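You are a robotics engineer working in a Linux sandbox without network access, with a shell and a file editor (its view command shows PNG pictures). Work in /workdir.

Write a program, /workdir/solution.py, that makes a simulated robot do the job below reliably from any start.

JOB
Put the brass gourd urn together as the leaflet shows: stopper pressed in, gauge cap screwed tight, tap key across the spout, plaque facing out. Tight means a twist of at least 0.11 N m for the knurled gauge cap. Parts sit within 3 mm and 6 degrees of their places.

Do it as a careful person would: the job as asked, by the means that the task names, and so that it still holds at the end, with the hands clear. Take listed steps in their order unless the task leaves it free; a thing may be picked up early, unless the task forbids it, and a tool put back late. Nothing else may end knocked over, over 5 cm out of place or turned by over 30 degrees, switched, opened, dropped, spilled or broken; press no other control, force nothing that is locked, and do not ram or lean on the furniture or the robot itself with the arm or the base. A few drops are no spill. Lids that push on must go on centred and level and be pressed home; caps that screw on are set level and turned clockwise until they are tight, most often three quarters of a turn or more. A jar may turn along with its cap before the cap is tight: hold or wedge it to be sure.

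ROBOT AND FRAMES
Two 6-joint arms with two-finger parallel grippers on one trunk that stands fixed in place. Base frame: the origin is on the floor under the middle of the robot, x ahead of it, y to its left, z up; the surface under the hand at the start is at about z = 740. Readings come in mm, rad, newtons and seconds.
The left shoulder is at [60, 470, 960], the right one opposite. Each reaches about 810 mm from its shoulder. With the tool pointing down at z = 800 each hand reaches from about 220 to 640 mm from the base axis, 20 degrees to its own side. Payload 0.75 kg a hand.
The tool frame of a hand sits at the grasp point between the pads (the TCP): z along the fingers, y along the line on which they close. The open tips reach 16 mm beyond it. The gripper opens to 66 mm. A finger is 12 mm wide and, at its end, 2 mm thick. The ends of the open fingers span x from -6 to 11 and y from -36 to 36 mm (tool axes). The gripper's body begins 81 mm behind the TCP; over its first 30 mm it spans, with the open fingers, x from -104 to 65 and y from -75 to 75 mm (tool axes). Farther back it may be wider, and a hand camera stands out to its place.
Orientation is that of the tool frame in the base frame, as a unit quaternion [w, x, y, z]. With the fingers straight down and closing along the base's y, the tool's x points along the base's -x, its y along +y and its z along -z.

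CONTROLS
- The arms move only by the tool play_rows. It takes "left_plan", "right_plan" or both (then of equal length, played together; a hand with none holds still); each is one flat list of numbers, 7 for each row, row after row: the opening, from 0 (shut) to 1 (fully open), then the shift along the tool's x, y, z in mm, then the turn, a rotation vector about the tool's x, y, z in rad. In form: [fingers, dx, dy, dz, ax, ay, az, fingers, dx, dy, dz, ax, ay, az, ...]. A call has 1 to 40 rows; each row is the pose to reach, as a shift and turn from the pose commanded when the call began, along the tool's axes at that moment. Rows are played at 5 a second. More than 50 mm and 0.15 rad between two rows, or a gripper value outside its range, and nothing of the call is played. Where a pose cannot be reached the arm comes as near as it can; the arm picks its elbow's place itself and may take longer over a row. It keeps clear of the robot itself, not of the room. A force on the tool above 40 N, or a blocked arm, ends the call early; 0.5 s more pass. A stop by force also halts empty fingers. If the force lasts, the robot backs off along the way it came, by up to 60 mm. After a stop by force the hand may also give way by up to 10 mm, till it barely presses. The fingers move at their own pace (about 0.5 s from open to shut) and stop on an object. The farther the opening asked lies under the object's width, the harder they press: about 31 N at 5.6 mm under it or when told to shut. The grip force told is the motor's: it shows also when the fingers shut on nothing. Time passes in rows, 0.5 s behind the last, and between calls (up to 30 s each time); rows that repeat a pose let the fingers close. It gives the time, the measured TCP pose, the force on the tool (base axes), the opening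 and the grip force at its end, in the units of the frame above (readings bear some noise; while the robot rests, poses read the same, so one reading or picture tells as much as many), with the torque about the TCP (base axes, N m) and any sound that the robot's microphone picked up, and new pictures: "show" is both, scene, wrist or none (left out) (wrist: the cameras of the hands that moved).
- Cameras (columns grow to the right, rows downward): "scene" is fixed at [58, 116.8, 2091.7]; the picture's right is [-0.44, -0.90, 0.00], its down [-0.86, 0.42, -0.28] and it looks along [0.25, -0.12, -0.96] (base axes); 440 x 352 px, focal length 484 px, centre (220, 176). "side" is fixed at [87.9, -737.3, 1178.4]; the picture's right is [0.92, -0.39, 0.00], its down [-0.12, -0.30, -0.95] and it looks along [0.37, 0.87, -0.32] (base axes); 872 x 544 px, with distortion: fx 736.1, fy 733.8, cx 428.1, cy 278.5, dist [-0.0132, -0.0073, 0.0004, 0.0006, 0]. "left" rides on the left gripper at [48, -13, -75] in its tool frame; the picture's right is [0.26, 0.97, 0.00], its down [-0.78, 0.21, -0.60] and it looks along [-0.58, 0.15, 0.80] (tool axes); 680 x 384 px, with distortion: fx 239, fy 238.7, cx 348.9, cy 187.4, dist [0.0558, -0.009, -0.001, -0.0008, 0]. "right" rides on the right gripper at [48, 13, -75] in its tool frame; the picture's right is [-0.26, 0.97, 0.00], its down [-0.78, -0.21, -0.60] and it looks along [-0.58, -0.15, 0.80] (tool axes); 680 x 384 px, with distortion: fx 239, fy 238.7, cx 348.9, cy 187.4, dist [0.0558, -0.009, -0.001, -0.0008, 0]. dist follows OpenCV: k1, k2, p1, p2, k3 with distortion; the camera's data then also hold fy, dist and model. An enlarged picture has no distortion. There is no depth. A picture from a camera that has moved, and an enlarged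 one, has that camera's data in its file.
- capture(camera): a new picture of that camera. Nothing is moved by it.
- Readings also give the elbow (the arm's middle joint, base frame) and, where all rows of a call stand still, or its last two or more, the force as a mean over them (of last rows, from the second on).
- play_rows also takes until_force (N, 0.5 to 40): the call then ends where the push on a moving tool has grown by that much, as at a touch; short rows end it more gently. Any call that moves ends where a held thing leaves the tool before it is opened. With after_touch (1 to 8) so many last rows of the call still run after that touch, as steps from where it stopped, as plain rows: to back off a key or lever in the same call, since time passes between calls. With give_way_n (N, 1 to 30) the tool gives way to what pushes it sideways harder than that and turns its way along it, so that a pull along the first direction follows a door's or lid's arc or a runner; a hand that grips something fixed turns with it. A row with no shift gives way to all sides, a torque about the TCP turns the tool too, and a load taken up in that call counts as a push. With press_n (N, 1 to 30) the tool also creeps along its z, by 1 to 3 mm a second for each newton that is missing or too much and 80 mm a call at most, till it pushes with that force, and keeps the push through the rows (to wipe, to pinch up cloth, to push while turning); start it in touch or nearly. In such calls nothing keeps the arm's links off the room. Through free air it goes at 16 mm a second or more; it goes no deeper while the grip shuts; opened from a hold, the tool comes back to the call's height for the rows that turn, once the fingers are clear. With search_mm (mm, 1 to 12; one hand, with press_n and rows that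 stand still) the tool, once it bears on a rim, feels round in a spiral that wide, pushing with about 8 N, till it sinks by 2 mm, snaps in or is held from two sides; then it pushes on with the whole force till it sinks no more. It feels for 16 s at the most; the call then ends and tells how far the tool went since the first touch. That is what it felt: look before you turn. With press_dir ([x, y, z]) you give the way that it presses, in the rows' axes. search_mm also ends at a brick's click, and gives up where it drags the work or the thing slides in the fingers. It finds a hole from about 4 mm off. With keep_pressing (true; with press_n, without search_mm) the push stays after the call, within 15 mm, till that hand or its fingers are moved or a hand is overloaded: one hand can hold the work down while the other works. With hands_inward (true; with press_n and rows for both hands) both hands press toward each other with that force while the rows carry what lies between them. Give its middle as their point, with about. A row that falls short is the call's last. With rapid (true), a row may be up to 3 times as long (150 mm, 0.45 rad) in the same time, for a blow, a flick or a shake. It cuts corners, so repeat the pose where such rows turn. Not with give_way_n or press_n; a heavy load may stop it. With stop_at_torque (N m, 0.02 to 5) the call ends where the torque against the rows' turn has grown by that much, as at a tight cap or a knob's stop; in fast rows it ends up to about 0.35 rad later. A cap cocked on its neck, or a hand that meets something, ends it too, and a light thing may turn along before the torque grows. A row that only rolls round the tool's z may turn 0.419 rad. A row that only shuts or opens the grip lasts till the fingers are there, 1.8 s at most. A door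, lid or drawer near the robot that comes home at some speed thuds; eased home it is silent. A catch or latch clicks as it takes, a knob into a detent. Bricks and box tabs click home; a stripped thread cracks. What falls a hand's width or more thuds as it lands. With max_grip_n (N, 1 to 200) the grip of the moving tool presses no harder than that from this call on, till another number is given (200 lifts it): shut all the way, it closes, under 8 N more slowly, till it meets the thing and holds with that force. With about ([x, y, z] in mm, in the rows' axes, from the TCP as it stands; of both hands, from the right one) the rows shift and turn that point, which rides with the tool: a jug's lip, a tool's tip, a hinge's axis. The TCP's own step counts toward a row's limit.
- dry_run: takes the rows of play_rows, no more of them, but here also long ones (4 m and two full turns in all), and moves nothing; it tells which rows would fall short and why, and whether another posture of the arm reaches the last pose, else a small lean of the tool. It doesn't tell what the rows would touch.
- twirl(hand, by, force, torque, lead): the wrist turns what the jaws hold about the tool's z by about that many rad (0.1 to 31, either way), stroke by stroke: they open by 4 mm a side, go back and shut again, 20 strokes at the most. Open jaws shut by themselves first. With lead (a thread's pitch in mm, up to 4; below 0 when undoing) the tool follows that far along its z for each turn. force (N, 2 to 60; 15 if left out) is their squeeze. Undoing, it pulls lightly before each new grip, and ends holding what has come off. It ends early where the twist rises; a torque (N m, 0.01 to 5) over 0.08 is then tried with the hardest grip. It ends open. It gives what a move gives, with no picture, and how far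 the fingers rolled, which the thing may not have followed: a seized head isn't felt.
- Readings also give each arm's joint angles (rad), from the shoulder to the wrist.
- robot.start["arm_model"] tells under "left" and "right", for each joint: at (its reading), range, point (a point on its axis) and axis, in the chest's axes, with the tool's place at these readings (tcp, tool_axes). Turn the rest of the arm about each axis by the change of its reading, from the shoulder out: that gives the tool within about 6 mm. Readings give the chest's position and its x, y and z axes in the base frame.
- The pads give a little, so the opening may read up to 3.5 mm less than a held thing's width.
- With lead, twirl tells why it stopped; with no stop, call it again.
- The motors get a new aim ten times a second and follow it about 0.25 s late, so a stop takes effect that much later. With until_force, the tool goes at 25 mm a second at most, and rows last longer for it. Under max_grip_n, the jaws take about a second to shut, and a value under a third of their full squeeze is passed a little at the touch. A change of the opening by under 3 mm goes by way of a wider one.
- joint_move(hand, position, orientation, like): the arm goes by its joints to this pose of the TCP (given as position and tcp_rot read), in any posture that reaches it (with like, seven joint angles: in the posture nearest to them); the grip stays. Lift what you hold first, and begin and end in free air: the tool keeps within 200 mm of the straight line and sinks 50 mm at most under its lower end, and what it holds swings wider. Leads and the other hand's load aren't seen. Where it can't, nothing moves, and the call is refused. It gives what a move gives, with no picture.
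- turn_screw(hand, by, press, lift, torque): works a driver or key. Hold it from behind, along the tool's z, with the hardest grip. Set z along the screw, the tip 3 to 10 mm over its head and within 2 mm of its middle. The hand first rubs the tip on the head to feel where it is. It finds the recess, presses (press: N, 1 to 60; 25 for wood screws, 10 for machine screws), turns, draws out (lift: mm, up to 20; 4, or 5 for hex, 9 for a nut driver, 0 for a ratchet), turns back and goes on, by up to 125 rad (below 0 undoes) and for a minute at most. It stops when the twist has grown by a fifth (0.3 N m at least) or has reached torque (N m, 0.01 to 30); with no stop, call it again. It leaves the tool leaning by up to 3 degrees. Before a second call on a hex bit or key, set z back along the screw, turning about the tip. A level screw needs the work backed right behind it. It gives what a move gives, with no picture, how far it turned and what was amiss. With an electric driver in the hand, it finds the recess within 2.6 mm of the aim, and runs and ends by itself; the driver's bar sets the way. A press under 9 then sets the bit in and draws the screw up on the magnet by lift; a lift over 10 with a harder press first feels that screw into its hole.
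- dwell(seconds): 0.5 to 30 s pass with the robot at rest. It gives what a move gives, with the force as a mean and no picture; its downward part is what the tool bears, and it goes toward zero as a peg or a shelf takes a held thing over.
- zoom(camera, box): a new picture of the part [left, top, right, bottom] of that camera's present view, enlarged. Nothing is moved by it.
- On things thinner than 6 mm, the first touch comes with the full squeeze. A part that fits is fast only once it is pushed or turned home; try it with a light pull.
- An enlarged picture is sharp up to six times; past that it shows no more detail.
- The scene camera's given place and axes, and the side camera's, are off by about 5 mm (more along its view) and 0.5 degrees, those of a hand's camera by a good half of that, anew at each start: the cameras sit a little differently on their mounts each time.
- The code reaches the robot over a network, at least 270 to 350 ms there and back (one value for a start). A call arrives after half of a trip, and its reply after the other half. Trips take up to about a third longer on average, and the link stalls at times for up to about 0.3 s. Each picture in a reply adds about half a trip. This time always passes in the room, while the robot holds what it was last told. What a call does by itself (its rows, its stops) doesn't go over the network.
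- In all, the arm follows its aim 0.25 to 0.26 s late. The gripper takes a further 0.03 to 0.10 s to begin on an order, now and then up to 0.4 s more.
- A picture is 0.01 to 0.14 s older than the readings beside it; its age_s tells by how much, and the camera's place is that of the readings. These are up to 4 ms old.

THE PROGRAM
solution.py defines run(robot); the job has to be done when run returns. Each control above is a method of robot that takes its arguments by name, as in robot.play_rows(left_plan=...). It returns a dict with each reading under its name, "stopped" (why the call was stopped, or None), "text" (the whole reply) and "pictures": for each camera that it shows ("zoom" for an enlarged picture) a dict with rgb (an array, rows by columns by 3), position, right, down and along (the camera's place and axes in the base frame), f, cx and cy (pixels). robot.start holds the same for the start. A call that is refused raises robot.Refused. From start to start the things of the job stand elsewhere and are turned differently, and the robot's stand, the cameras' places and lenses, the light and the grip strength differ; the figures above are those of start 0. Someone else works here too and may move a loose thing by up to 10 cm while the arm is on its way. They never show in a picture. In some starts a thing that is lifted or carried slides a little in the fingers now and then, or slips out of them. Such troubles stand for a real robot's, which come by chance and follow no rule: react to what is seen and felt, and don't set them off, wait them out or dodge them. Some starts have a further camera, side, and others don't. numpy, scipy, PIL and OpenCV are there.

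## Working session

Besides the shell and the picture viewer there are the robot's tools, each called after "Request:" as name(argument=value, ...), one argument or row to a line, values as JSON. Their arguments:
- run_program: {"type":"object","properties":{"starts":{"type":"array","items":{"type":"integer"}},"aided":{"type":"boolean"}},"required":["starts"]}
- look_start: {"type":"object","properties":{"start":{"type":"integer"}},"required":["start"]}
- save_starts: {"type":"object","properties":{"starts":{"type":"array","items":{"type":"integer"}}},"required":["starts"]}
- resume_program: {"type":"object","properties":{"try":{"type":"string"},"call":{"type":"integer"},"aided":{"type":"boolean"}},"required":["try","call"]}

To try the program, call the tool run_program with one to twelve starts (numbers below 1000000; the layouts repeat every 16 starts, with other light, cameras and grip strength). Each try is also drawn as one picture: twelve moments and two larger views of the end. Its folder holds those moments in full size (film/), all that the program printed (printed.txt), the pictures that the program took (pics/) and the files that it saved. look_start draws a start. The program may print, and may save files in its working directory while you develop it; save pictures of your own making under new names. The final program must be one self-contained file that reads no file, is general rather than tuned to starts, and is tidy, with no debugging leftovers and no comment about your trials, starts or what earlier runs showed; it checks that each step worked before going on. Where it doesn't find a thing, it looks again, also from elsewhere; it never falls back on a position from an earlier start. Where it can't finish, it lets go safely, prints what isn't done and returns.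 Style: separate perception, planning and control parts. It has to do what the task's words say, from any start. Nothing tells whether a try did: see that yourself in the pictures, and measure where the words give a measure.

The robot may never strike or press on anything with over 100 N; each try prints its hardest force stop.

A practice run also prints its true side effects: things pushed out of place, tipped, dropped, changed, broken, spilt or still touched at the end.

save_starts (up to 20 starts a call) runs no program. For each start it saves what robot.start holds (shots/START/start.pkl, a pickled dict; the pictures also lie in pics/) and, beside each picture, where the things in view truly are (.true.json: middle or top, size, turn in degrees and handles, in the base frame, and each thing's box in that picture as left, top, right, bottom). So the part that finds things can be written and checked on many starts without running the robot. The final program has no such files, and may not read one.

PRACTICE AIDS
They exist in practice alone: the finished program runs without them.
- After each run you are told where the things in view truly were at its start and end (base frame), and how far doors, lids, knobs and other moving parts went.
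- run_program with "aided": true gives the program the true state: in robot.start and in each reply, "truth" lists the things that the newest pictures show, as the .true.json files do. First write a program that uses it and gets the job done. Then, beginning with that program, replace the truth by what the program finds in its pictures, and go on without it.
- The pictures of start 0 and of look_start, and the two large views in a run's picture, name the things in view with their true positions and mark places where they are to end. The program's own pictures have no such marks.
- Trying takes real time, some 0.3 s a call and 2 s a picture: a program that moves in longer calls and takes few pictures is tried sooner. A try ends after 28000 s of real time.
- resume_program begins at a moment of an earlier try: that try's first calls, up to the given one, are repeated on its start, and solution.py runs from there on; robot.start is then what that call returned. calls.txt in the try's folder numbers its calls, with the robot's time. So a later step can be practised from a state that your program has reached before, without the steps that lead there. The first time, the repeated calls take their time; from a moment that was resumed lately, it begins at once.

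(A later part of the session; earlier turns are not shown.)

```bash
cd /workdir && cat src/j_job.py src/i_handling.py
```

```text
# ======================================================================
# The job: what to do next, from what is seen
# ======================================================================

MOST_SETBACKS, MOST_TRIES, MOST_TOWS = 30, 12, 10


class GiveUp(Exception):
    """The job cannot be finished."""


class Job(Handling):
    def __init__(self, robot):
        super().__init__(robot)
        self.troubles = Setback, Stopped, robot.Refused
        self.setbacks, self.shaken = 0, False
        self.started = self.calibrated = False
        self.towing, self.tows, self.urn_placed = Towing(self.eyes), 0, False
        self.snapped, self.done = False, []
        self.tries = dict.fromkeys(PARTS, 0)

    # ---------------------------------------------------------------- taking stock

    def begin(self):
        for hand, arm in self.arms.items():
            up = hand.kinematics.solve(raised(hand.pose, max(1060 - hand.pose[2, 3], 0)), slack=0.1)
            arm.travel([q for q in (up, hand.kinematics.solve(rest_pose(hand))) if q is not None])
            arm.reset_aim()
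        self.started = True

    def survey(self):
        """Looks at all things from above, and searches for those that are not where they were."""
        for hand in self.arms:
            self.rest(hand)
        view = self.eyes.from_above()
        for name in LOOKS:
            thing = self.things[name]
            if thing in self.eyes.known() and not isinstance(thing.parent, Hand) and thing.parent is not self.urn:
                shows = self.eyes.check(view, thing)
                if thing.parent is self.eyes.table or thing.doubts:
                    thing.known = (bool(shows) or shows is None and not thing.doubts) and thing.doubts < 2
        for name in LOOKS:
            if not self.things[name].known and not (self.calibrated and name in PARTS):
                self.eyes.find_again(view, name)
        self.eyes.note_clutter(view)
        self.urn_placed, self.urn.doubts = False, 0
        for thing in self.missing():
            self.search(thing, view)
            self.eyes.note_clutter(view)

    def missing(self):
        return [self.things[name] for name in LOOKS if not self.things[name].known and name != "leaflet"]

    def search(self, thing, view):
        """Looks closely wherever the view from above hints at the thing, then in its homes, then all over the table."""
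        last, tilts = thing.middle(), PARTS[thing.name].rests if thing.name in PARTS else (0,)
        if self.follow_up(thing, self.eyes.guesses(view, thing.name, TABLE_AREA, tilts), tilts):
            return
        for parent, T in self.eyes.homes(thing):
            self.eyes.housed(thing, parent, T)
            if self.inspect(thing):
                return
        for spot in sorted(table_grid(130, (290, 690, -330, 400)), key=lambda spot: np.linalg.norm(spot - last)):
            for hand, T in itertools.islice(self.planner.vantages(spot, 330), 2):
                self.go(hand, T)
                view = self.eyes.from_hand(hand, spot + 130 * np.vstack([np.eye(3)[:2], -np.eye(3)[:2]]))
                if self.follow_up(thing, self.eyes.guesses(view, thing.name, around(spot, 100), tilts)[:3], tilts):
                    return
        raise GiveUp(f"the {thing.name} is nowhere to be seen")

    def follow_up(self, thing, guesses, tilts):
        """Checks the likeliest few places of the guesses from close by, until the thing is found at one."""
        middles = np.array([apply(guess.pose, thing.shape.centre) for guess in guesses])
        ratings = np.array([guess.rating - 0.25 for guess in guesses])
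        return bool(guesses) and any(self.identify(thing, guesses[k].pose, tilts)
                                     for k in distinct_best(ratings, middles, 30, 4))

    def identify(self, thing, T, tilts):
        """Looks from several sides whether the thing is about at T, and how it lies; tells whether it is."""
        self.eyes.stand(thing, T, 5, 5)
        middle, rivals, sightings, thing.doubts = thing.middle(), [], 0, 2
        ball = middle + (thing.shape.radius + 15) * np.vstack([np.eye(3), -np.eye(3)])
        for hand, vantage in itertools.islice(self.planner.vantages(middle, 130 + 1.5 * thing.shape.radius), 7):
            self.go(hand, vantage)
            view = self.eyes.from_hand(hand, ball)
            self.eyes.measure(view, without=thing)
            if not sightings:
                nearby = self.eyes.guesses(view, thing.name, around(middle, 25 + 0.7 * thing.shape.radius), tilts)
                rivals = [Guess(T)] + [Guess(guess.pose) for guess in nearby[:8]]
            sightings += self.eyes.weigh(view, thing, rivals)
            lead = rivals[0].rating - max((rival.rating for rival in rivals if rival.differs(rivals[0], thing.shape)), default=0)
            if sightings > 1 and (rivals[0].rating < 3 or sightings > 2 and lead > 6):
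                break
        if not rivals or rivals[0].rating < 9:
            self.eyes.mislaid(thing)
            return False
        self.eyes.stand(thing, rivals[0].pose, 3, 4)
        self.eyes.check(view, thing)
        return True

    def calibrate(self):
        """Shows each hand's camera the table from some sides, which tells how its arm and it are really set."""
        for hand in self.arms:
            self.eyes.look(hand)
            middle = self.urn.pose[:3, 3] + 70 * UP
            for turn, tilt in ((-25, 42), (25, 18)):
                toward = middle - hand.kinematics.shoulder
                T = self.planner.vantage(hand, middle, np.arctan2(toward[1], toward[0]) + turn * DEG, tilt * DEG, 330)
                if T is not None:
                    self.go(hand, T)
                    self.eyes.look(hand)
        self.calibrated = True

    def read_plaque(self):
        """Looks at the plaque's faces until it is clear which bears the text and, if it stands, which way up."""
        plaque = self.things["plaque"]
        normal = heading(plaque.pose) + np.pi / 2
        for aside, tilt, hand, face in itertools.product((35, -35, 55, -55, 0), (25, 10, 40), self.arms, (0, np.pi)):
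            if self.eyes.lettering.min() >= 1 or abs(plaque.pose[2, 2]) < 0.7:
                return
            T = self.planner.vantage(hand, plaque.middle(), normal + face + aside * DEG, tilt * DEG, 170)
            if T is not None:
                self.go(hand, T)
                self.see(hand, plaque)

    def inspect(self, thing):
        """Measures a part in its seat or holder from several sides; tells whether it shows."""
        parent, sightings = thing.parent, []
        for hand, T in self.planner.vantages(apply(thing.pose, (0, 0, thing.shape.high[2])), 190):
            self.go(hand, T)
            if self.eyes.look(hand, [parent], parent.cloud()) == [False]:
                parent.doubts += 1
                raise Setback(f"the {parent.name} is not where it should be")
            sightings += [shows for shows in self.eyes.look(hand, [thing], thing.cloud()) if shows is not None]
            if len(sightings) == 3:
                break
        if sum(sightings) <= len(sightings) / 2:
            self.eyes.mislaid(thing)
        thing.doubts = 0
        return thing.known

    def free_hands(self):
        """After a setback: finds out what the hands still hold, and takes them clear."""
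        for hand, arm in self.arms.items():
            arm.wait()
            if hand.held and hand.opening < hand.grip.width - 7:
                arm.jaws(hand.grip.opening)
                self.eyes.lost(hand)
            elif not hand.held and arm.jaw_aim == 0:
                arm.jaws(hand.opening + 16)
            hand.strain()
        for hand in self.arms:
            for _ in range(7):
                if self.planner.is_clear(hand):
                    break
                self.lift(hand, 25)
            if hand.held and hand.held.doubts:
                self.regain(hand)

    def seated(self, part):
        """Whether the part stands in its seat, if not yet pressed or screwed home."""
        thing = self.things[part.name]
        off = inverse(part.seat) @ thing.local
        middle = apply(off, thing.shape.centre) - thing.shape.centre
        turn = 0 if thing.shape.round else wrap(heading(off), np.pi if part.name == "key" else 2 * np.pi)
        return (thing.parent is self.urn and np.linalg.norm(middle[:2]) < 2.4 and middle[2] < part.proud + 2
                and np.hypot(lean(off), turn) < 4.8 * DEG)

    # ---------------------------------------------------------------- steps

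    def place_urn(self, part):
        """Tows the urn if the hands cannot fit the part as it stands. Those round its belly are judged together."""
        parts = list(PARTS.values())[len(self.done):] if part.seat[:2, 3].any() else [part]
        if PARTS["plaque"] in parts:
            self.read_plaque()
        tow = self.towing.plan(parts) if self.tows < MOST_TOWS else None
        self.urn_placed = tow is None
        if tow:
            self.tows += 1
            self.tow(*tow)
            self.survey()

    def fetch(self, part):
        """Takes the part up so that it can be fitted, or stands it where that will be possible."""
        self.tries[part.name] += 1
        if self.tries[part.name] > MOST_TRIES:
            raise GiveUp(f"the {part.name} cannot be fitted")
        hold = self.planner.hold_to_fit(part)
        if hold.quality < WORKABLE and self.tries[part.name] < MOST_TRIES - 2:
            quality, first, spot = self.planner.detour(part)
            if quality > hold.quality + 0.1:
                self.pick(part, first)
                self.urn_placed = False
                return self.set_aside(first.hand, spot)
        if hold.hand is None:
            raise Setback(f"no hand can fit the {part.name}")
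        self.pick(part, hold)

    def fit(self, hand, part):
        self.arms[hand].heard = ""
        self.insert(hand, part)
        if part.name == "stopper":
            self.snapped = self.press(hand)
        self.release(hand, in_urn=True)

    def finish(self, part):
        """Checks a part that has been put in, and screws it home if it is the cap. One that is amiss is fitted anew."""
        thing = self.things[part.name]
        if thing.doubts or not self.seated(part):
            self.eyes.seat(thing, thing.pose, sure=False)
            if not self.inspect(thing):
                return
        if not self.seated(part) or part.name == "stopper" and not self.snapped and self.height_of(part) > 0.8:
            self.fetch(part)
        elif part.name != "cap" or self.screw_cap():
            self.done.append(part.name)
            thing.mishaps, self.urn_placed = [], False
        elif self.height_of(part) > part.proud - 0.7:
            self.fetch(part)
        else:
            raise Setback("the cap does not come tight")

    def put_down(self, hand):
        """Sets what the hand holds on the table, upright if it can."""
        part = PARTS[hand.held.name]
        for tilt in part.rests:
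            for T in self.planner.stations(part.name, tilt):
                if self.planner.way_in(hand, loose(part), hand.grip, T) is not None:
                    return self.set_aside(hand, T)
        raise Setback(f"there is no place for the {part.name}")

    def advance(self):
        """Does the next step."""
        part, holder = list(PARTS.values())[len(self.done)], next((hand for hand in self.arms if hand.held), None)
        if not self.started:
            self.begin()
        elif self.shaken:
            self.free_hands()
            self.survey()
            self.shaken = False
        elif self.missing():
            self.survey()
        elif not self.calibrated:
            self.calibrate()
        elif holder and (self.misfits > 1 or self.planner.way_in(holder, part, holder.grip, self.seat(part)) is None):
            self.put_down(holder)
        elif holder:
            self.fit(holder, part)
        elif not self.urn_placed:
            self.place_urn(part)
        elif self.things[part.name].parent is self.urn:
            self.finish(part)
        else:
            self.fetch(part)

    def leave(self):
        """Stands down what the hands may hold, and takes them away."""
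        for _ in range(3):
            try:
                if self.shaken:
                    self.free_hands()
                for hand in sorted(self.arms, key=lambda hand: not hand.held):
                    if hand.held:
                        self.put_down(hand)
                    self.rest(hand)
                return
            except self.troubles:
                self.shaken = True

    def work(self):
        while len(self.done) < len(PARTS) and self.setbacks < MOST_SETBACKS:
            try:
                self.advance()
            except self.troubles as trouble:
                print("Setback:", trouble)
                self.setbacks, self.shaken, self.planner.whim = self.setbacks + 1, True, 0.25
            except GiveUp as reason:
                print("Giving up:", reason)
                break
        self.leave()
        left = [name for name in PARTS if name not in self.done]
        print("Not done: " + ", ".join(left) if left else "The urn is put together.")


def run(robot):
    Job(robot).work()
# ======================================================================
# Control II: picking, setting down and turning, each checked by eye
# ======================================================================

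CAP_GRIP_FORCE = 28             # N: the pads slip at well over twice the twist that is asked for
CAP_LEAD = 1.35 / (2 * np.pi)   # mm per rad
CAP_LOW = 1.7                   # mm above its seat: from here on the cap may come tight
FIRM_TWIST = 0.22               # N m, with the wrist's friction


class Setback(Exception):
    """A step did not work out; the job goes on from a new look at the things."""


class Handling:
    def __init__(self, robot):
        self.eyes = Eyes(robot)
        self.planner, self.things, self.urn = Planner(self.eyes), self.eyes.things, self.eyes.things["urn"]
        self.arms = {hand: Arm(robot, hand) for hand in self.eyes.hands.values()}
        self.misfits = 0        # how often the held part has failed to go in

    def other(self, hand):
        return next(other for other in self.arms if other is not hand)

    def seat(self, part):
        return self.urn.pose @ part.seat

    def height_of(self, part):
        """How far the part is above its seat."""
        return (inverse(self.seat(part)) @ self.things[part.name].pose)[2, 3]

    # ---------------------------------------------------------------- moving about

    def go(self, hand, T):
        """Takes the tool to T through free air, with the other arm out of the way."""
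        self.rest(self.other(hand))
        self.follow(hand, T)

    def follow(self, hand, T):
        stations = self.planner.route(hand, T)
        if stations is None:
            raise Setback(f"the {hand.name} hand has no free way")
        self.arms[hand].travel(stations, pace=0.7 if hand.held else 1.0)

    def rest(self, hand):
        if np.linalg.norm((hand.pose - rest_pose(hand))[:3, 3]) > 35:
            self.follow(hand, rest_pose(hand))
            self.arms[hand].reset_aim()

    def align(self, hand, T, point, within=0.7, turned=1.3 * DEG):
        """Brings the tool to the nearby pose T, exactly for `point` (tool's axes). Tells how far off it was."""
        arm, goal = self.arms[hand], apply(T, point)
        way = np.linalg.norm((goal - apply(hand.pose, point)) * (1, 1, 0.5))
        if np.linalg.norm(to_six(inverse(T) @ hand.pose)[3:]) > turned:
            stay = max(apply(hand.pose, point)[2] - goal[2], 2)
            q = hand.joints_for(raised(T, stay), slack=0.15)
            if q is None:
                raise Setback(f"the {hand.name} hand does not reach")
            arm.travel([q], pace=0.4)
            way += 3
        arm.settle(point, goal, within)
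        return way

    def lift(self, hand, height):
        self.arms[hand].slide(PAD, apply(hand.pose, PAD) + height * UP, step=6)

    def see(self, hand, *things, about=None, twice=False):
        """Measures the things with the hand's camera, and with the other hand's where that fails or
        `twice` asks for it. The first has to show; the others may be hidden."""
        points = things[0].cloud() if about is None else np.vstack([things[0].cloud(), about])
        seen = self.eyes.look(hand, things, points)
        for watcher, zoom in ((self.other(hand), points), (hand, None)):
            if seen[0] and False not in seen and (watcher is hand or not (twice or None in seen)):
                break
            again = self.eyes.look(watcher, things, zoom)
            seen = [first or (first if second is None else second) for first, second in zip(seen, again)]
        for thing, shows in zip(things, seen):
            if shows is False or (shows is None and thing is things[0]):
                thing.doubts += 1
                raise Setback(f"the {thing.name} is not where it should be")

    # ---------------------------------------------------------------- gripping

    @staticmethod
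    def overhang(thing, T):
        """How far the thing rises above the pads of a tool at T."""
        off = thing.cloud() - apply(T, PAD)
        return off[np.hypot(off[:, 0], off[:, 1]) < 26, 2].max(initial=0)

    def reach_for(self, thing, hold):
        """Puts the open fingers round the thing."""
        hand, arm = hold.hand, self.arms[hold.hand]
        clear = self.overhang(thing, thing.pose @ hold.grasp) + 17
        if abs(hand.opening - hold.grip.opening) > 2:
            arm.jaws(hold.grip.opening)
        self.go(hand, raised(thing.pose @ hold.grasp, clear + 14))
        spare = (hold.grip.opening - hold.grip.width) / 2
        for attempt in range(4):
            self.see(hand, thing, twice=attempt == 0)
            if self.align(hand, raised(thing.pose @ hold.grasp, clear), PAD, within=min(spare / 4, 1.5)) < 4:
                break
        arm.slide(PAD, apply(thing.pose @ hold.grasp, PAD) + 1.5 * UP, touching=True)
        self.close_in(thing, hold)

    def close_in(self, thing, hold):
        """Centres the open fingers, which are already round the thing."""
        self.see(hold.hand, thing)
        miss = self.arms[hold.hand].settle(PAD, apply(thing.pose @ hold.grasp, PAD) + 0.5 * UP, within=1.0, tries=5)
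        if np.linalg.norm(miss) > 4.5:
            raise Setback(f"the fingers do not get round the {thing.name}")

    def pinch(self, thing, hold, force=200):
        width = self.arms[hold.hand].jaws(0, force)
        if not hold.grip.width - 6 < width < hold.grip.width + 3:
            self.arms[hold.hand].jaws(hold.grip.opening)
            thing.doubts += 1
            raise Setback(f"the fingers missed the {thing.name}")

    def pick(self, part, hold):
        thing, hand = self.things[part.name], hold.hand
        out, lies = self.way_out(part, hold.grip), not upright(thing.pose)
        self.reach_for(thing, hold)
        self.pinch(thing, hold)
        self.eyes.gripped(thing, hand, hold.grip)
        self.misfits = 0
        self.lift(hand, out + 18)
        hand.strain()
        if lies:
            self.regain(hand)
        self.see(hand, thing, twice=True)

    def way_out(self, part, grip):
        """How far the part has to rise to be free of what it stands in, or to hang free."""
        thing = self.things[part.name]
        if thing.parent is self.urn:
            return max(part.mouths[0].height - self.height_of(part), 0)
        return 18 if isinstance(thing.parent, Thing) else 0 if upright(thing.pose) else min(0.5 * grip.height, 40)

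    def regain(self, hand):
        """Finds out how the held thing hangs if it may have swung far about the pads."""
        thing, pads = hand.held, hand.pose @ shift(*PAD)
        guesses = [Guess(pads @ pose(rot_y(angle)) @ inverse(pads) @ thing.pose, -abs(angle))
                   for angle in np.arange(-96, 97, 12) * DEG]
        for watcher in (hand, self.other(hand)):
            view = self.eyes.from_hand(watcher, np.vstack([apply(guess.pose, thing.shape.cloud) for guess in guesses]))
            self.eyes.weigh(view, thing, guesses)
            del guesses[4:]
        if guesses[0].rating > 3:
            thing.put(hand, guesses[0].pose, sigmas(1.5, 1.5, 2, 2), about=shift(*thing.middle()))
            self.eyes.dangling(hand)

    def release(self, hand, in_urn=False):
        thing = hand.held
        self.arms[hand].jaws(hand.grip.opening)
        self.eyes.released(hand, in_urn)
        self.withdraw(hand, thing)

    def withdraw(self, hand, thing):
        """Takes the open fingers up off the thing, and looks how it stands."""
        self.lift(hand, self.overhang(thing, hand.pose) + 20)
        if thing.known:
            self.see(hand, thing, *[self.urn] * (thing.parent is self.urn), twice=True)

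    # ---------------------------------------------------------------- setting down

    def watch(self, hand, place, guides, twice=False):
        self.see(hand, hand.held, *guides, about=place[:3, 3] + 30 * np.vstack([np.eye(3), -np.eye(3)]), twice=twice)

    def hover(self, hand, aim, guides=()):
        """Brings the held thing's foot exactly to the pose that `aim` gives after each look."""
        thing = hand.held
        for _ in range(5):
            self.watch(hand, aim(), guides, twice=bool(guides))
            if self.align(hand, aim() @ inverse(thing.local), thing.local[:3, 3]) < 2.5:
                return

    def lower(self, hand, aim, height, guides=(), led=False, beyond=0.0):
        """Lowers the held thing to `height` above the pose that `aim` gives. Tells how much higher it stays."""
        thing, arm = hand.held, self.arms[hand]
        steered = np.array([0, 0, hand.grip.height if led else 0])
        while True:
            above = thing.pose[2, 3] - aim()[2, 3] - height
            stage = above - 24 if above > 36 else 6 if above > 12 else -beyond
            arm.sink(apply(thing.local, steered), aim()[:3, 3] + steered + (height + stage) * UP)
            hand.strain(0.7)
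            self.watch(hand, aim(), guides)
            left = thing.pose[2, 3] - aim()[2, 3] - height
            if stage <= 0 or left > stage + 4:
                return left

    def insert(self, hand, part):
        """Guides the held part through its mouths down to its seat."""
        thing = hand.held
        way = self.planner.way_in(hand, part, hand.grip, self.seat(part))
        if way is None:
            raise Setback(f"the {part.name} cannot be put in as it is held")

        def aim_for(mouth, aside=np.zeros(3)):
            T, guide = shift(*aside) @ self.seat(part) @ way, self.things[mouth.guide]
            if guide is not self.urn:
                T[:2, 3] += (apply(guide.pose, (0, 0, guide.shape.high[2])) - self.seat(part)[:3, 3])[:2]
            return T

        self.go(hand, raised(aim_for(part.mouths[0]), part.mouths[0].height + 22) @ inverse(thing.local))
        for mouth, following in itertools.zip_longest(part.mouths, part.mouths[1:]):
            guides = [self.things[mouth.guide]]
            for attempt in range(5):
                aim = partial(aim_for, mouth, 1.6 * (attempt > 1) * rot_z(2.1 * attempt)[0])
                self.hover(hand, lambda: raised(aim(), mouth.height + 4), guides)
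                inside = max(mouth.height - 5, part.proud)
                through = self.lower(hand, aim, inside, guides, beyond=1.5) < min(mouth.height - inside - 1.5, 3)
                if through and following:
                    through = self.lower(hand, aim, following.height + 6, guides, mouth.snug) < 4
                elif through:
                    through = self.lower(hand, aim, part.proud, guides, mouth.snug, beyond=2.5) < 1.8
                if through:
                    break
                self.lift(hand, max(aim()[2, 3] + mouth.height + 6 - thing.pose[2, 3], 3))
                hand.strain()
            else:
                self.misfits += 1
                raise Setback(f"the {part.name} does not go in")

    def press(self, hand):
        """Pushes the held stopper down, harder and harder; tells whether it snapped in."""
        arm, foot = self.arms[hand], hand.held.local[:3, 3]
        for force in (6, 11, 17, 24):
            if "snap" not in arm.heard:
                arm.bear(foot, -force * UP)
        arm.bear(foot, -1.0 * UP)
        hand.strain()
        return "snap" in arm.heard

    def set_aside(self, hand, spot):
        """Sets the held part down on the table."""
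        thing = hand.held
        way = self.planner.way_in(hand, loose(PARTS[thing.name]), hand.grip, spot)
        if way is None:
            raise Setback(f"the {thing.name} cannot be set down as it is held")
        self.go(hand, raised(spot @ way, 20) @ inverse(thing.local))
        self.eyes.dangling(hand)
        self.hover(hand, lambda: raised(spot @ way, 10))
        self.lower(hand, lambda: spot @ way, 0, beyond=3)
        self.release(hand)

    # ---------------------------------------------------------------- turning

    def swing(self, hand, T, axis, start, end, pace=0.6):
        """Takes the tool through the poses T turned from angle to angle about the upright through `axis`."""
        angles = np.linspace(start, end, int(abs(end - start) / (6 * DEG)) + 2)[1:]
        stations = [hand.joints_for(shift(*axis) @ spin(angle) @ shift(*-axis) @ T, slack=0.15) for angle in angles]
        stations = list(itertools.takewhile(lambda q: q is not None, stations))
        if stations:
            self.arms[hand].travel(stations, pace, touching=True)

    def tow(self, hold, path):
        """Takes the urn along the path by one of its fittings. It has to be searched for afterwards."""
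        hand = hold.hand
        self.reach_for(self.urn, hold)
        self.pinch(self.urn, hold)
        try:
            self.arms[hand].haul([T @ inverse(path[0]) @ hand.pose for T in path])
        finally:
            self.eyes.stand(self.urn, levelled(hand.pose @ inverse(hold.grasp)), 8, 8)
            self.urn.doubts = 2
        self.arms[hand].jaws(hold.grip.opening)
        self.lift(hand, self.overhang(self.urn, hand.pose) + 25)

    def wring(self, hold):
        """One clockwise stroke on the cap, cut short once it resists. Gives the angle gone and the highest twist."""
        hand, twists = hold.hand, []
        T, axis = raised(hand.pose, -1.0), self.things["cap"].pose[:3, 3]
        low = self.height_of(PARTS["cap"]) < CAP_LOW
        angles = np.linspace(0, hold.turn, int(abs(hold.turn) / (22 * DEG if low else 65 * DEG)) + 2)
        for start, end in zip(angles, angles[1:]):
            self.swing(hand, T, axis, start, end)
            twists.append(self.arms[hand].twist())
            if np.sum(np.array(twists) > FIRM_TWIST) >= 2:
                break
        return end, max(twists)

    def screw_cap(self):
        """Turns the cap, stroke by stroke, until it is down on its collar and resists; tells whether it got there."""
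        part, cap = PARTS["cap"], self.things["cap"]
        hold = self.planner.stroke(self.planner.poses())
        if hold.hand is None:
            raise Setback("no hand can turn the cap")
        hand, firm_strokes, turned, turned_low = hold.hand, 0, 0.0, 0.0
        self.reach_for(cap, hold)
        while True:
            self.pinch(cap, hold, CAP_GRIP_FORCE)
            angle, twist = self.wring(hold)
            self.arms[hand].jaws(hold.grip.opening)
            self.eyes.wrung(hand, 3 if twist > FIRM_TWIST else 1)
            if twist > FIRM_TWIST:
                self.see(hand, cap, self.urn, twice=True)
            low, turned = self.height_of(part) < CAP_LOW, turned - angle
            turned_low -= low * angle
            firm_strokes = firm_strokes + 1 if low and twist > FIRM_TWIST else 0
            tight = firm_strokes >= 3 or turned_low * CAP_LEAD > 1.7 * CAP_LOW
            if tight or not low and self.height_of(part) > part.proud + 1.5 - 0.6 * CAP_LEAD * turned:
                break
            self.swing(hand, cap.pose @ hold.grasp, cap.pose[:3, 3], angle, 0, pace=1.0)
            self.close_in(cap, hold)
        self.withdraw(hand, cap)
        return tight
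```

```bash
cd /workdir && cat src/b_models.py; cat dev/tp5.py
```

```text
# ======================================================================
# Models: the shapes of the kit, its surroundings and the grippers
# ======================================================================

TABLE_Z = 740.0
TAP_R, GAUGE_R, HOLDER_R, HOLDER_BEARING = 98.5, 96.5, 100.2, -135 * DEG


class Shape:
    """A rigid group of solids. Its origin is the middle of its foot, with z up."""

    def __init__(self, solids, round_=False, step=5.0):
        self.solids, self.round = solids, round_
        self.cloud = np.vstack([s.surface(step)[0] for s in solids])
        self.low, self.high = self.cloud.min(0), self.cloud.max(0)
        self.centre = (self.low + self.high) / 2
        self.radius = np.linalg.norm(self.cloud - self.centre, axis=1).max()

    def resting(self, tilt):
        """Its pose when it rests on the plane z = 0, tilted by so many degrees, with its middle over the origin."""
        T = pose(rot_x(tilt * DEG))
        return shift(*-apply(T, self.centre)[:2], -apply(T, self.cloud)[:, 2].min()) @ T

    def shows(self, points, rim):
        """Which of its edge samples are true enough to be matched."""
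        return np.ones(len(points), bool)

    def distance(self, points, cap):
        """Signed distances of the points from the shape, as far as they are under `cap`."""
        best = np.full(len(points), float(cap))
        near = np.flatnonzero(np.maximum(self.low - points, points - self.high).max(1) < cap)
        for solid in self.solids if len(near) else ():
            close = near[np.linalg.norm(points[near] - solid.centre, axis=1) < solid.radius + cap]
            best[close] = np.minimum(best[close], solid.distance(points[close]))
        return best


def urn_shape():
    belly = [(0, 17), (41, 17), (41, 24), (46.4, 28), (51.6, 32), (56.6, 36), (63.2, 44), (67.2, 52), (70, 60),
             (71.9, 70), (71.5, 80), (69, 90), (65.2, 100), (60.8, 108), (54.2, 116), (46.3, 122), (38.2, 128),
             (34, 131), (28, 131), (28, 30), (0, 30)]
    tap, gauge, holder = shift(0, -TAP_R, 0), shift(GAUGE_R, 0, 0), spin(HOLDER_BEARING)
    pipe = pose(rot_x(np.pi / 2), (0, 0, 52.4))
    solids = [
        Lathe([(0, 0), (76, 0), (76, 15.9), (73.8, 18.1), (0, 18.1)], paint="wood"),
        Lathe(belly, soft=(1, 17, 18, 19)),
        Lathe([(28.6, 130.7), (36.1, 130.7), (36.1, 136), (30.1, 136), (30.1, 148), (28.6, 148)], soft=(0,)),
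        Lathe([(0, 39.9), (12.4, 39.9), (12.4, 65.5), (8.9, 65.5), (7.5, 62.5), (7.5, 41), (0, 41)], tap,
              soft=(5,), marks=(3,)),
        Lathe([(0, 55), (5.4, 55), (5.4, 87), (0, 87)], pipe, soft=(1, 2)),
        Lathe([(0, 110), (4.9, 110), (4.9, 121), (0, 121)], pipe, soft=(1, 2)),
        Lathe([(0, 37.3), (4.9, 37.3), (4.9, 45.4), (0, 45.4)], shift(0, -128.1, 0), soft=(2,)),
        Lathe([(6.8, 103.8), (13.5, 103.8), (13.5, 109.8), (9.2, 109.8), (9.2, 117.9), (7.7, 117.9), (6.8, 116)],
              gauge, marks=(5,)),
        Lathe([(0, 44.5), (10.6, 44.5), (10.6, 59.5), (8.8, 59.5), (7, 56.5), (7, 47), (0, 47)], gauge,
              soft=(5,), marks=(3,)),
        box((55, 84), (-4.3, 4.3), (103.8, 108.9)),
        box((50, 87), (-4.3, 4.3), (48, 52.1)),
        box((60, 109.2), (-29, 29), (3.4, 10.9), holder, "wood")]
    for side in (1, -1):
        solids.append(box((93.6, 106.9), (26.4 * side, 29 * side), (10.9, 27.2), holder))
        for x, inward in ((93.6, 1), (106.9, -1)):
            lip = ((0, 10.9), (3, 10.9), (3, 20), (1, 27.2), (0, 27.2))
            solids.append(Block([(x + inward * t, side * y, z) for t, z in lip for y in (22.1, 26.4)], holder))
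    return Shape(solids, step=8)


def turned(*profiles):
    return Shape([Lathe(profile, paint=paint, **rest) for profile, paint, rest in profiles], round_=True)


def leaflet_shape():
    board = pose(rot_y(30 * DEG))
    return Shape([box((0, 2), (-210, 210), (0, 305), board, "pale")], step=25)


SHAPES = {
    "urn": urn_shape(),
    "rack": Shape([box((-25, 125), (-18, 18), (0, 21.7), paint="wood")], step=8),
    "stand": Shape([box((-19.5, 19.5), (-16, 16), (0, 4), paint="wood")]
                   + [box((7.4 * a, 19.5 * a), (3.6 * b, 16 * b), (4, 13.7), paint="wood")
                      for a in (1, -1) for b in (1, -1)]),
    "leaflet": leaflet_shape(),
    "stem": turned(([(0, 0), (21.5, 0), (23, 2), (23, 5), (6.5, 15), (5, 17.5), (5, 81.8), (11, 81.8), (11, 84.8),
                     (5, 84.8), (5, 160.5), (2, 165), (0, 165)], "steel", dict(soft=(4, 5, 6, 9)))),
    "basket": turned(([(5.7, 0), (22.4, 0), (24.95, 3.5), (24.95, 37.9), (24.95, 55), (23.3, 55), (23.3, 3),
                       (7.15, 3), (7.15, 50), (5.65, 50)], "steel", dict(marks=(3,)))),
    "disc": turned(([(5.7, 0), (24.95, 0), (24.95, 3), (11, 3), (11, 17), (5.7, 17)], "steel", {})),
    "dome": turned(([(31, 0), (35.1, 0), (35.1, 12), (38.4, 16), (41.7, 20), (45.6, 25), (48.3, 31), (49.3, 37),
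                     (49.2, 44), (47.9, 52), (44.5, 60), (37.6, 68), (27.1, 76), (19.3, 82), (16.5, 87),
                     (16.5, 104), (14.7, 104), (14, 100), (14, 80), (31, 55)], "brass", dict(marks=(2,)))),
    "stopper": turned(([(0, 0), (11, 0), (15, 10), (0, 10)], "dark", dict(soft=(2,))),
                      ([(0, 10), (17.9, 10), (17.9, 13.6), (13, 15.8), (8, 17.5), (8, 27.7), (10.3, 31.3),
                        (10.3, 33.4), (8, 37.5), (0, 39)], "brass", dict(soft=range(3, 9), marks=(2,)))),
    "cap": turned(([(9.3, 0), (13.55, 0), (13.55, 34.9), (10.8, 36.8), (0, 37), (0, 30), (9.3, 30)],
                   "brass", dict(marks=(2,)))),
    "key": Shape([Lathe([(0, 0), (5.5, 0), (6.9, 2), (6.9, 24.6), (9, 24.7), (5, 27.8), (5, 33), (0, 33)],
                        soft=(3, 5, 6)),
                  box((-20.1, 20.1), (-6, 6), (31.8, 46.8), paint="dark", rounded=3.0)]),
    "tube": turned(([(0, 0), (5, 0), (6, 1)] + [(6, z) for z in range(25, 66, 10)] + [(6, 89), (5, 90), (0, 90)],
                    "pale", dict(marks=(1, 9), lines=range(3, 8)))),
    "plaque": Shape([box((-24.8, 24.8), (-3, 3), (0, 43.7), paint="red")]),
}


FULL_OPENING = 66.0
PAD = np.array([3.0, 0.0, 8.0])     # where a part is held, in the tool's axes
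ANY_WAY = tuple(np.arange(36) * 10 * DEG)


@dataclass(frozen=True)
class Grip:
    height: float               # of the held point, on the part's axis
    width: float
    bearings: tuple = ANY_WAY   # ways the tool may point, in the part's axes; all leave the part looking alike

    @property
    def opening(self):
        return min(self.width + 16, FULL_OPENING)


@dataclass(frozen=True)
class Mouth:
    """A place where a part has to find its way in or over something."""
    height: float               # of the part above its seat
    guide: str = "urn"          # the thing whose top it is centred on
    snug: bool = True           # from here on the part is led, and the hand only follows


@dataclass(frozen=True, eq=False)
class Part:
    name: str
    seat: np.ndarray            # its finished pose, in the urn's axes
    mouths: tuple
    grips: tuple
    depth: float                # how much lower it is gripped where there is room for that
    mass: float
    rests: tuple                # tilts about its x axis (degrees) at which it stays on the table
    low_grips: tuple = ()       # for turning it over
    leans: tuple = (0.0,)       # tilts about its x axis with which it still goes in
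    proud: float = 0.0          # how high above the seat it rests before it is pressed or screwed home
    exact: bool = True


ALONG, ACROSS = (0, np.pi), (np.pi / 2, -np.pi / 2)
PARTS = {part.name: part for part in (      # in the leaflet's order
    Part("stem", shift(0, 0, 30), (Mouth(118, snug=False), Mouth(7)), (Grip(150, 10),), 14, 0.05, (0, 97),
         (Grip(62, 10),)),
    Part("basket", shift(0, 0, 115), (Mouth(80, "stem", False), Mouth(33)), (Grip(49, 50),), 6, 0.04, (0, 90, 180),
         (Grip(25, 50),)),
    Part("disc", shift(0, 0, 170), (Mouth(25, "basket"),), (Grip(15, 22),), 1.5, 0.03, (0, 72, 135, 180),
         (Grip(1.5, 50),)),
    Part("dome", shift(0, 0, 136), (Mouth(59, snug=False), Mouth(12)), (Grip(99, 33),), 3, 0.15, (0, 75, 100, 125, 180)),
    Part("stopper", shift(0, 0, 230), (Mouth(10, "dome"),), (Grip(33.5, 20),), 5.5, 0.03, (0, 111, 55), proud=2),
    Part("key", shift(0, -TAP_R, 43.8), (Mouth(21.7),), (Grip(42, 12, ALONG), Grip(43, 40, ACROSS)), 3.5, 0.03,
         (0, 92, 180), (Grip(14, 14, ACROSS),)),
    Part("tube", shift(GAUGE_R, 0, 50), (Mouth(68),), (Grip(83, 12),), 4, 0.02, (0, 90)),
    Part("cap", shift(GAUGE_R, 0, 110), (Mouth(30, "tube", False), Mouth(8)), (Grip(28, 27),), 8, 0.03, (0, 90, 180),
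         proud=4.3),
    Part("plaque", spin(HOLDER_BEARING) @ shift(HOLDER_R, 0, 10.9) @ spin(np.pi / 2), (Mouth(16.3),),
         tuple(Grip(36, 50 if k % 2 else 6, (k * np.pi / 2,)) for k in range(4)), 5, 0.02, (0, -90),
         tuple(Grip(14, 50, (bearing,)) for bearing in ACROSS), leans=(0.0, 2 * DEG, 4 * DEG)))}


@dataclass(frozen=True)
class Crank:
    """A fitting by which the urn can be towed."""
    bearing: float
    radius: float
    grip: Grip


INWARD = tuple(np.pi + np.array([0, 20, -20, 40, -40]) * DEG)
CRANKS = (Crank(-np.pi / 2, TAP_R, Grip(59, 25, INWARD)), Crank(0, GAUGE_R, Grip(109, 27, INWARD)),
          Crank(0, GAUGE_R, Grip(55, 21, INWARD)), Crank(-np.pi / 2, 124, Grip(51, 10, INWARD[:1])))


class Jaws(Shape):
    """Both fingers' wedges and knuckles. Only their outer outline is true enough to be matched."""

    def __init__(self, opening):
        super().__init__([solid.moved(shift(0, side * opening / 2, 0)) for side in (1, -1)
                          for solid in finger_solids(side)[:2]], step=20)

    def shows(self, points, rim):
        return rim & ((points[:, 2] > -33) | ((points[:, 2] < -36) & (points[:, 0] > 19.5)))


def finger_solids(side):
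    """One finger of a shut gripper: the wedge, the knuckle and the carriage."""
    sections = ((16, (-1.6, 8.5), (-0.4, 0.4)), (-35, (-19.2, 18.7), (4.3, 22.8)))
    return [Block([(x, side * y, z) for z, xs, ys in sections for x in xs for y in ys], paint="dark"),
            Lathe([(0, 6), (8.3, 6), (8.3, 25.5), (0, 25.5)], pose(rot_x(-side * np.pi / 2), (18.6, 0, -48.7)), "dark"),
            box((-24, 19), (5 * side, 26 * side), (-72, -38), paint="dark")]


FINGERS = {side: Shape(finger_solids(side), step=6) for side in (1, -1)}
FINGERTIPS = {side: Shape([Block([(x, side * y, z) for z, xs, ys in ((16, (-1.6, 8.5), (0, 1.5)),
                                                                     (-4, (-8.5, 12.5), (1.4, 9.2)))
                                  for x in xs for y in ys])], step=2.5) for side in (1, -1)}
PALM = [Shape([solid], step=10) for solid in (
    box((-27, 27), (-76, 76), (-102, -73), paint="dark"),
    box((-45, 28), (-26, 26), (-150, -102), paint="dark"),
    box((-28, 28), (-32, 32), (-222, -150), paint="dark"),
    Block([(x, y, z) for x, z in ((-118, -118), (-104, -86), (-70, -106), (-78, -138), (-45, -138), (-45, -118))
           for y in (-25, 25)], paint="dark"))]
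LENS = {side: Shape([box((44, 66), (side, -27 * side), (-97, -72), paint="dark")], step=8) for side in (1, -1)}
# plans for fallen parts
import sys; sys.path.insert(0,'/workdir/dev')
from tp1 import *
rng=np.random.default_rng(int(sys.argv[1]))
for k in range(int(sys.argv[2])):
    s=rng.integers(16); E,W=world(s); P=Planner(E); names=list(PARTS); name=sys.argv[3] if len(sys.argv)>3 else names[k%9]; part=PARTS[name]; th=E.things[name]
    for n in names[:names.index(name)]: E.things[n].put(E.things['urn'],W['urn']@PARTS[n].seat,np.zeros(6))
    tilt=rng.choice(part.rests[1:]) if rng.random()<.4 else part.rests[1]
    while True:
        T=pose(rot_z(rng.uniform(0,7)),(rng.uniform(280,620),rng.uniform(-250,250),740))@th.shape.resting(tilt); pts=apply(T,th.shape.cloud)
        if all(o.shape.distance(apply(inverse(o.pose),pts),5).min()>2 for o in E.known() if o is not th) and cKDTree(E.clutter[:,:2]).query(pts[:,:2])[0].min()>5: break
    th.put(E.table,T,np.zeros(6)); t0=time.time(); out=f'L{s} {name} {tilt} at {th.middle()[:2].round()} head {np.arctan2(T[1,2],T[0,2])/DEG:.0f}:'
    for step in range(5):
        h=P.hold_to_fit(part)
        if h.quality<WORKABLE:
            q,f,U=P.detour(part)
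            if q>h.quality+.1: out+=f' {tag(f)}@{f.grip.height:.0f}>l{lean(U)/DEG:.0f}({q:.2f})'; th.put(E.table,U,np.zeros(6)); continue
        out+=f' fit {tag(h)}'+(f'@{h.grip.height}' if h.hand else ''); break
    print(out,f'{time.time()-t0:.0f}s',flush=True)
```

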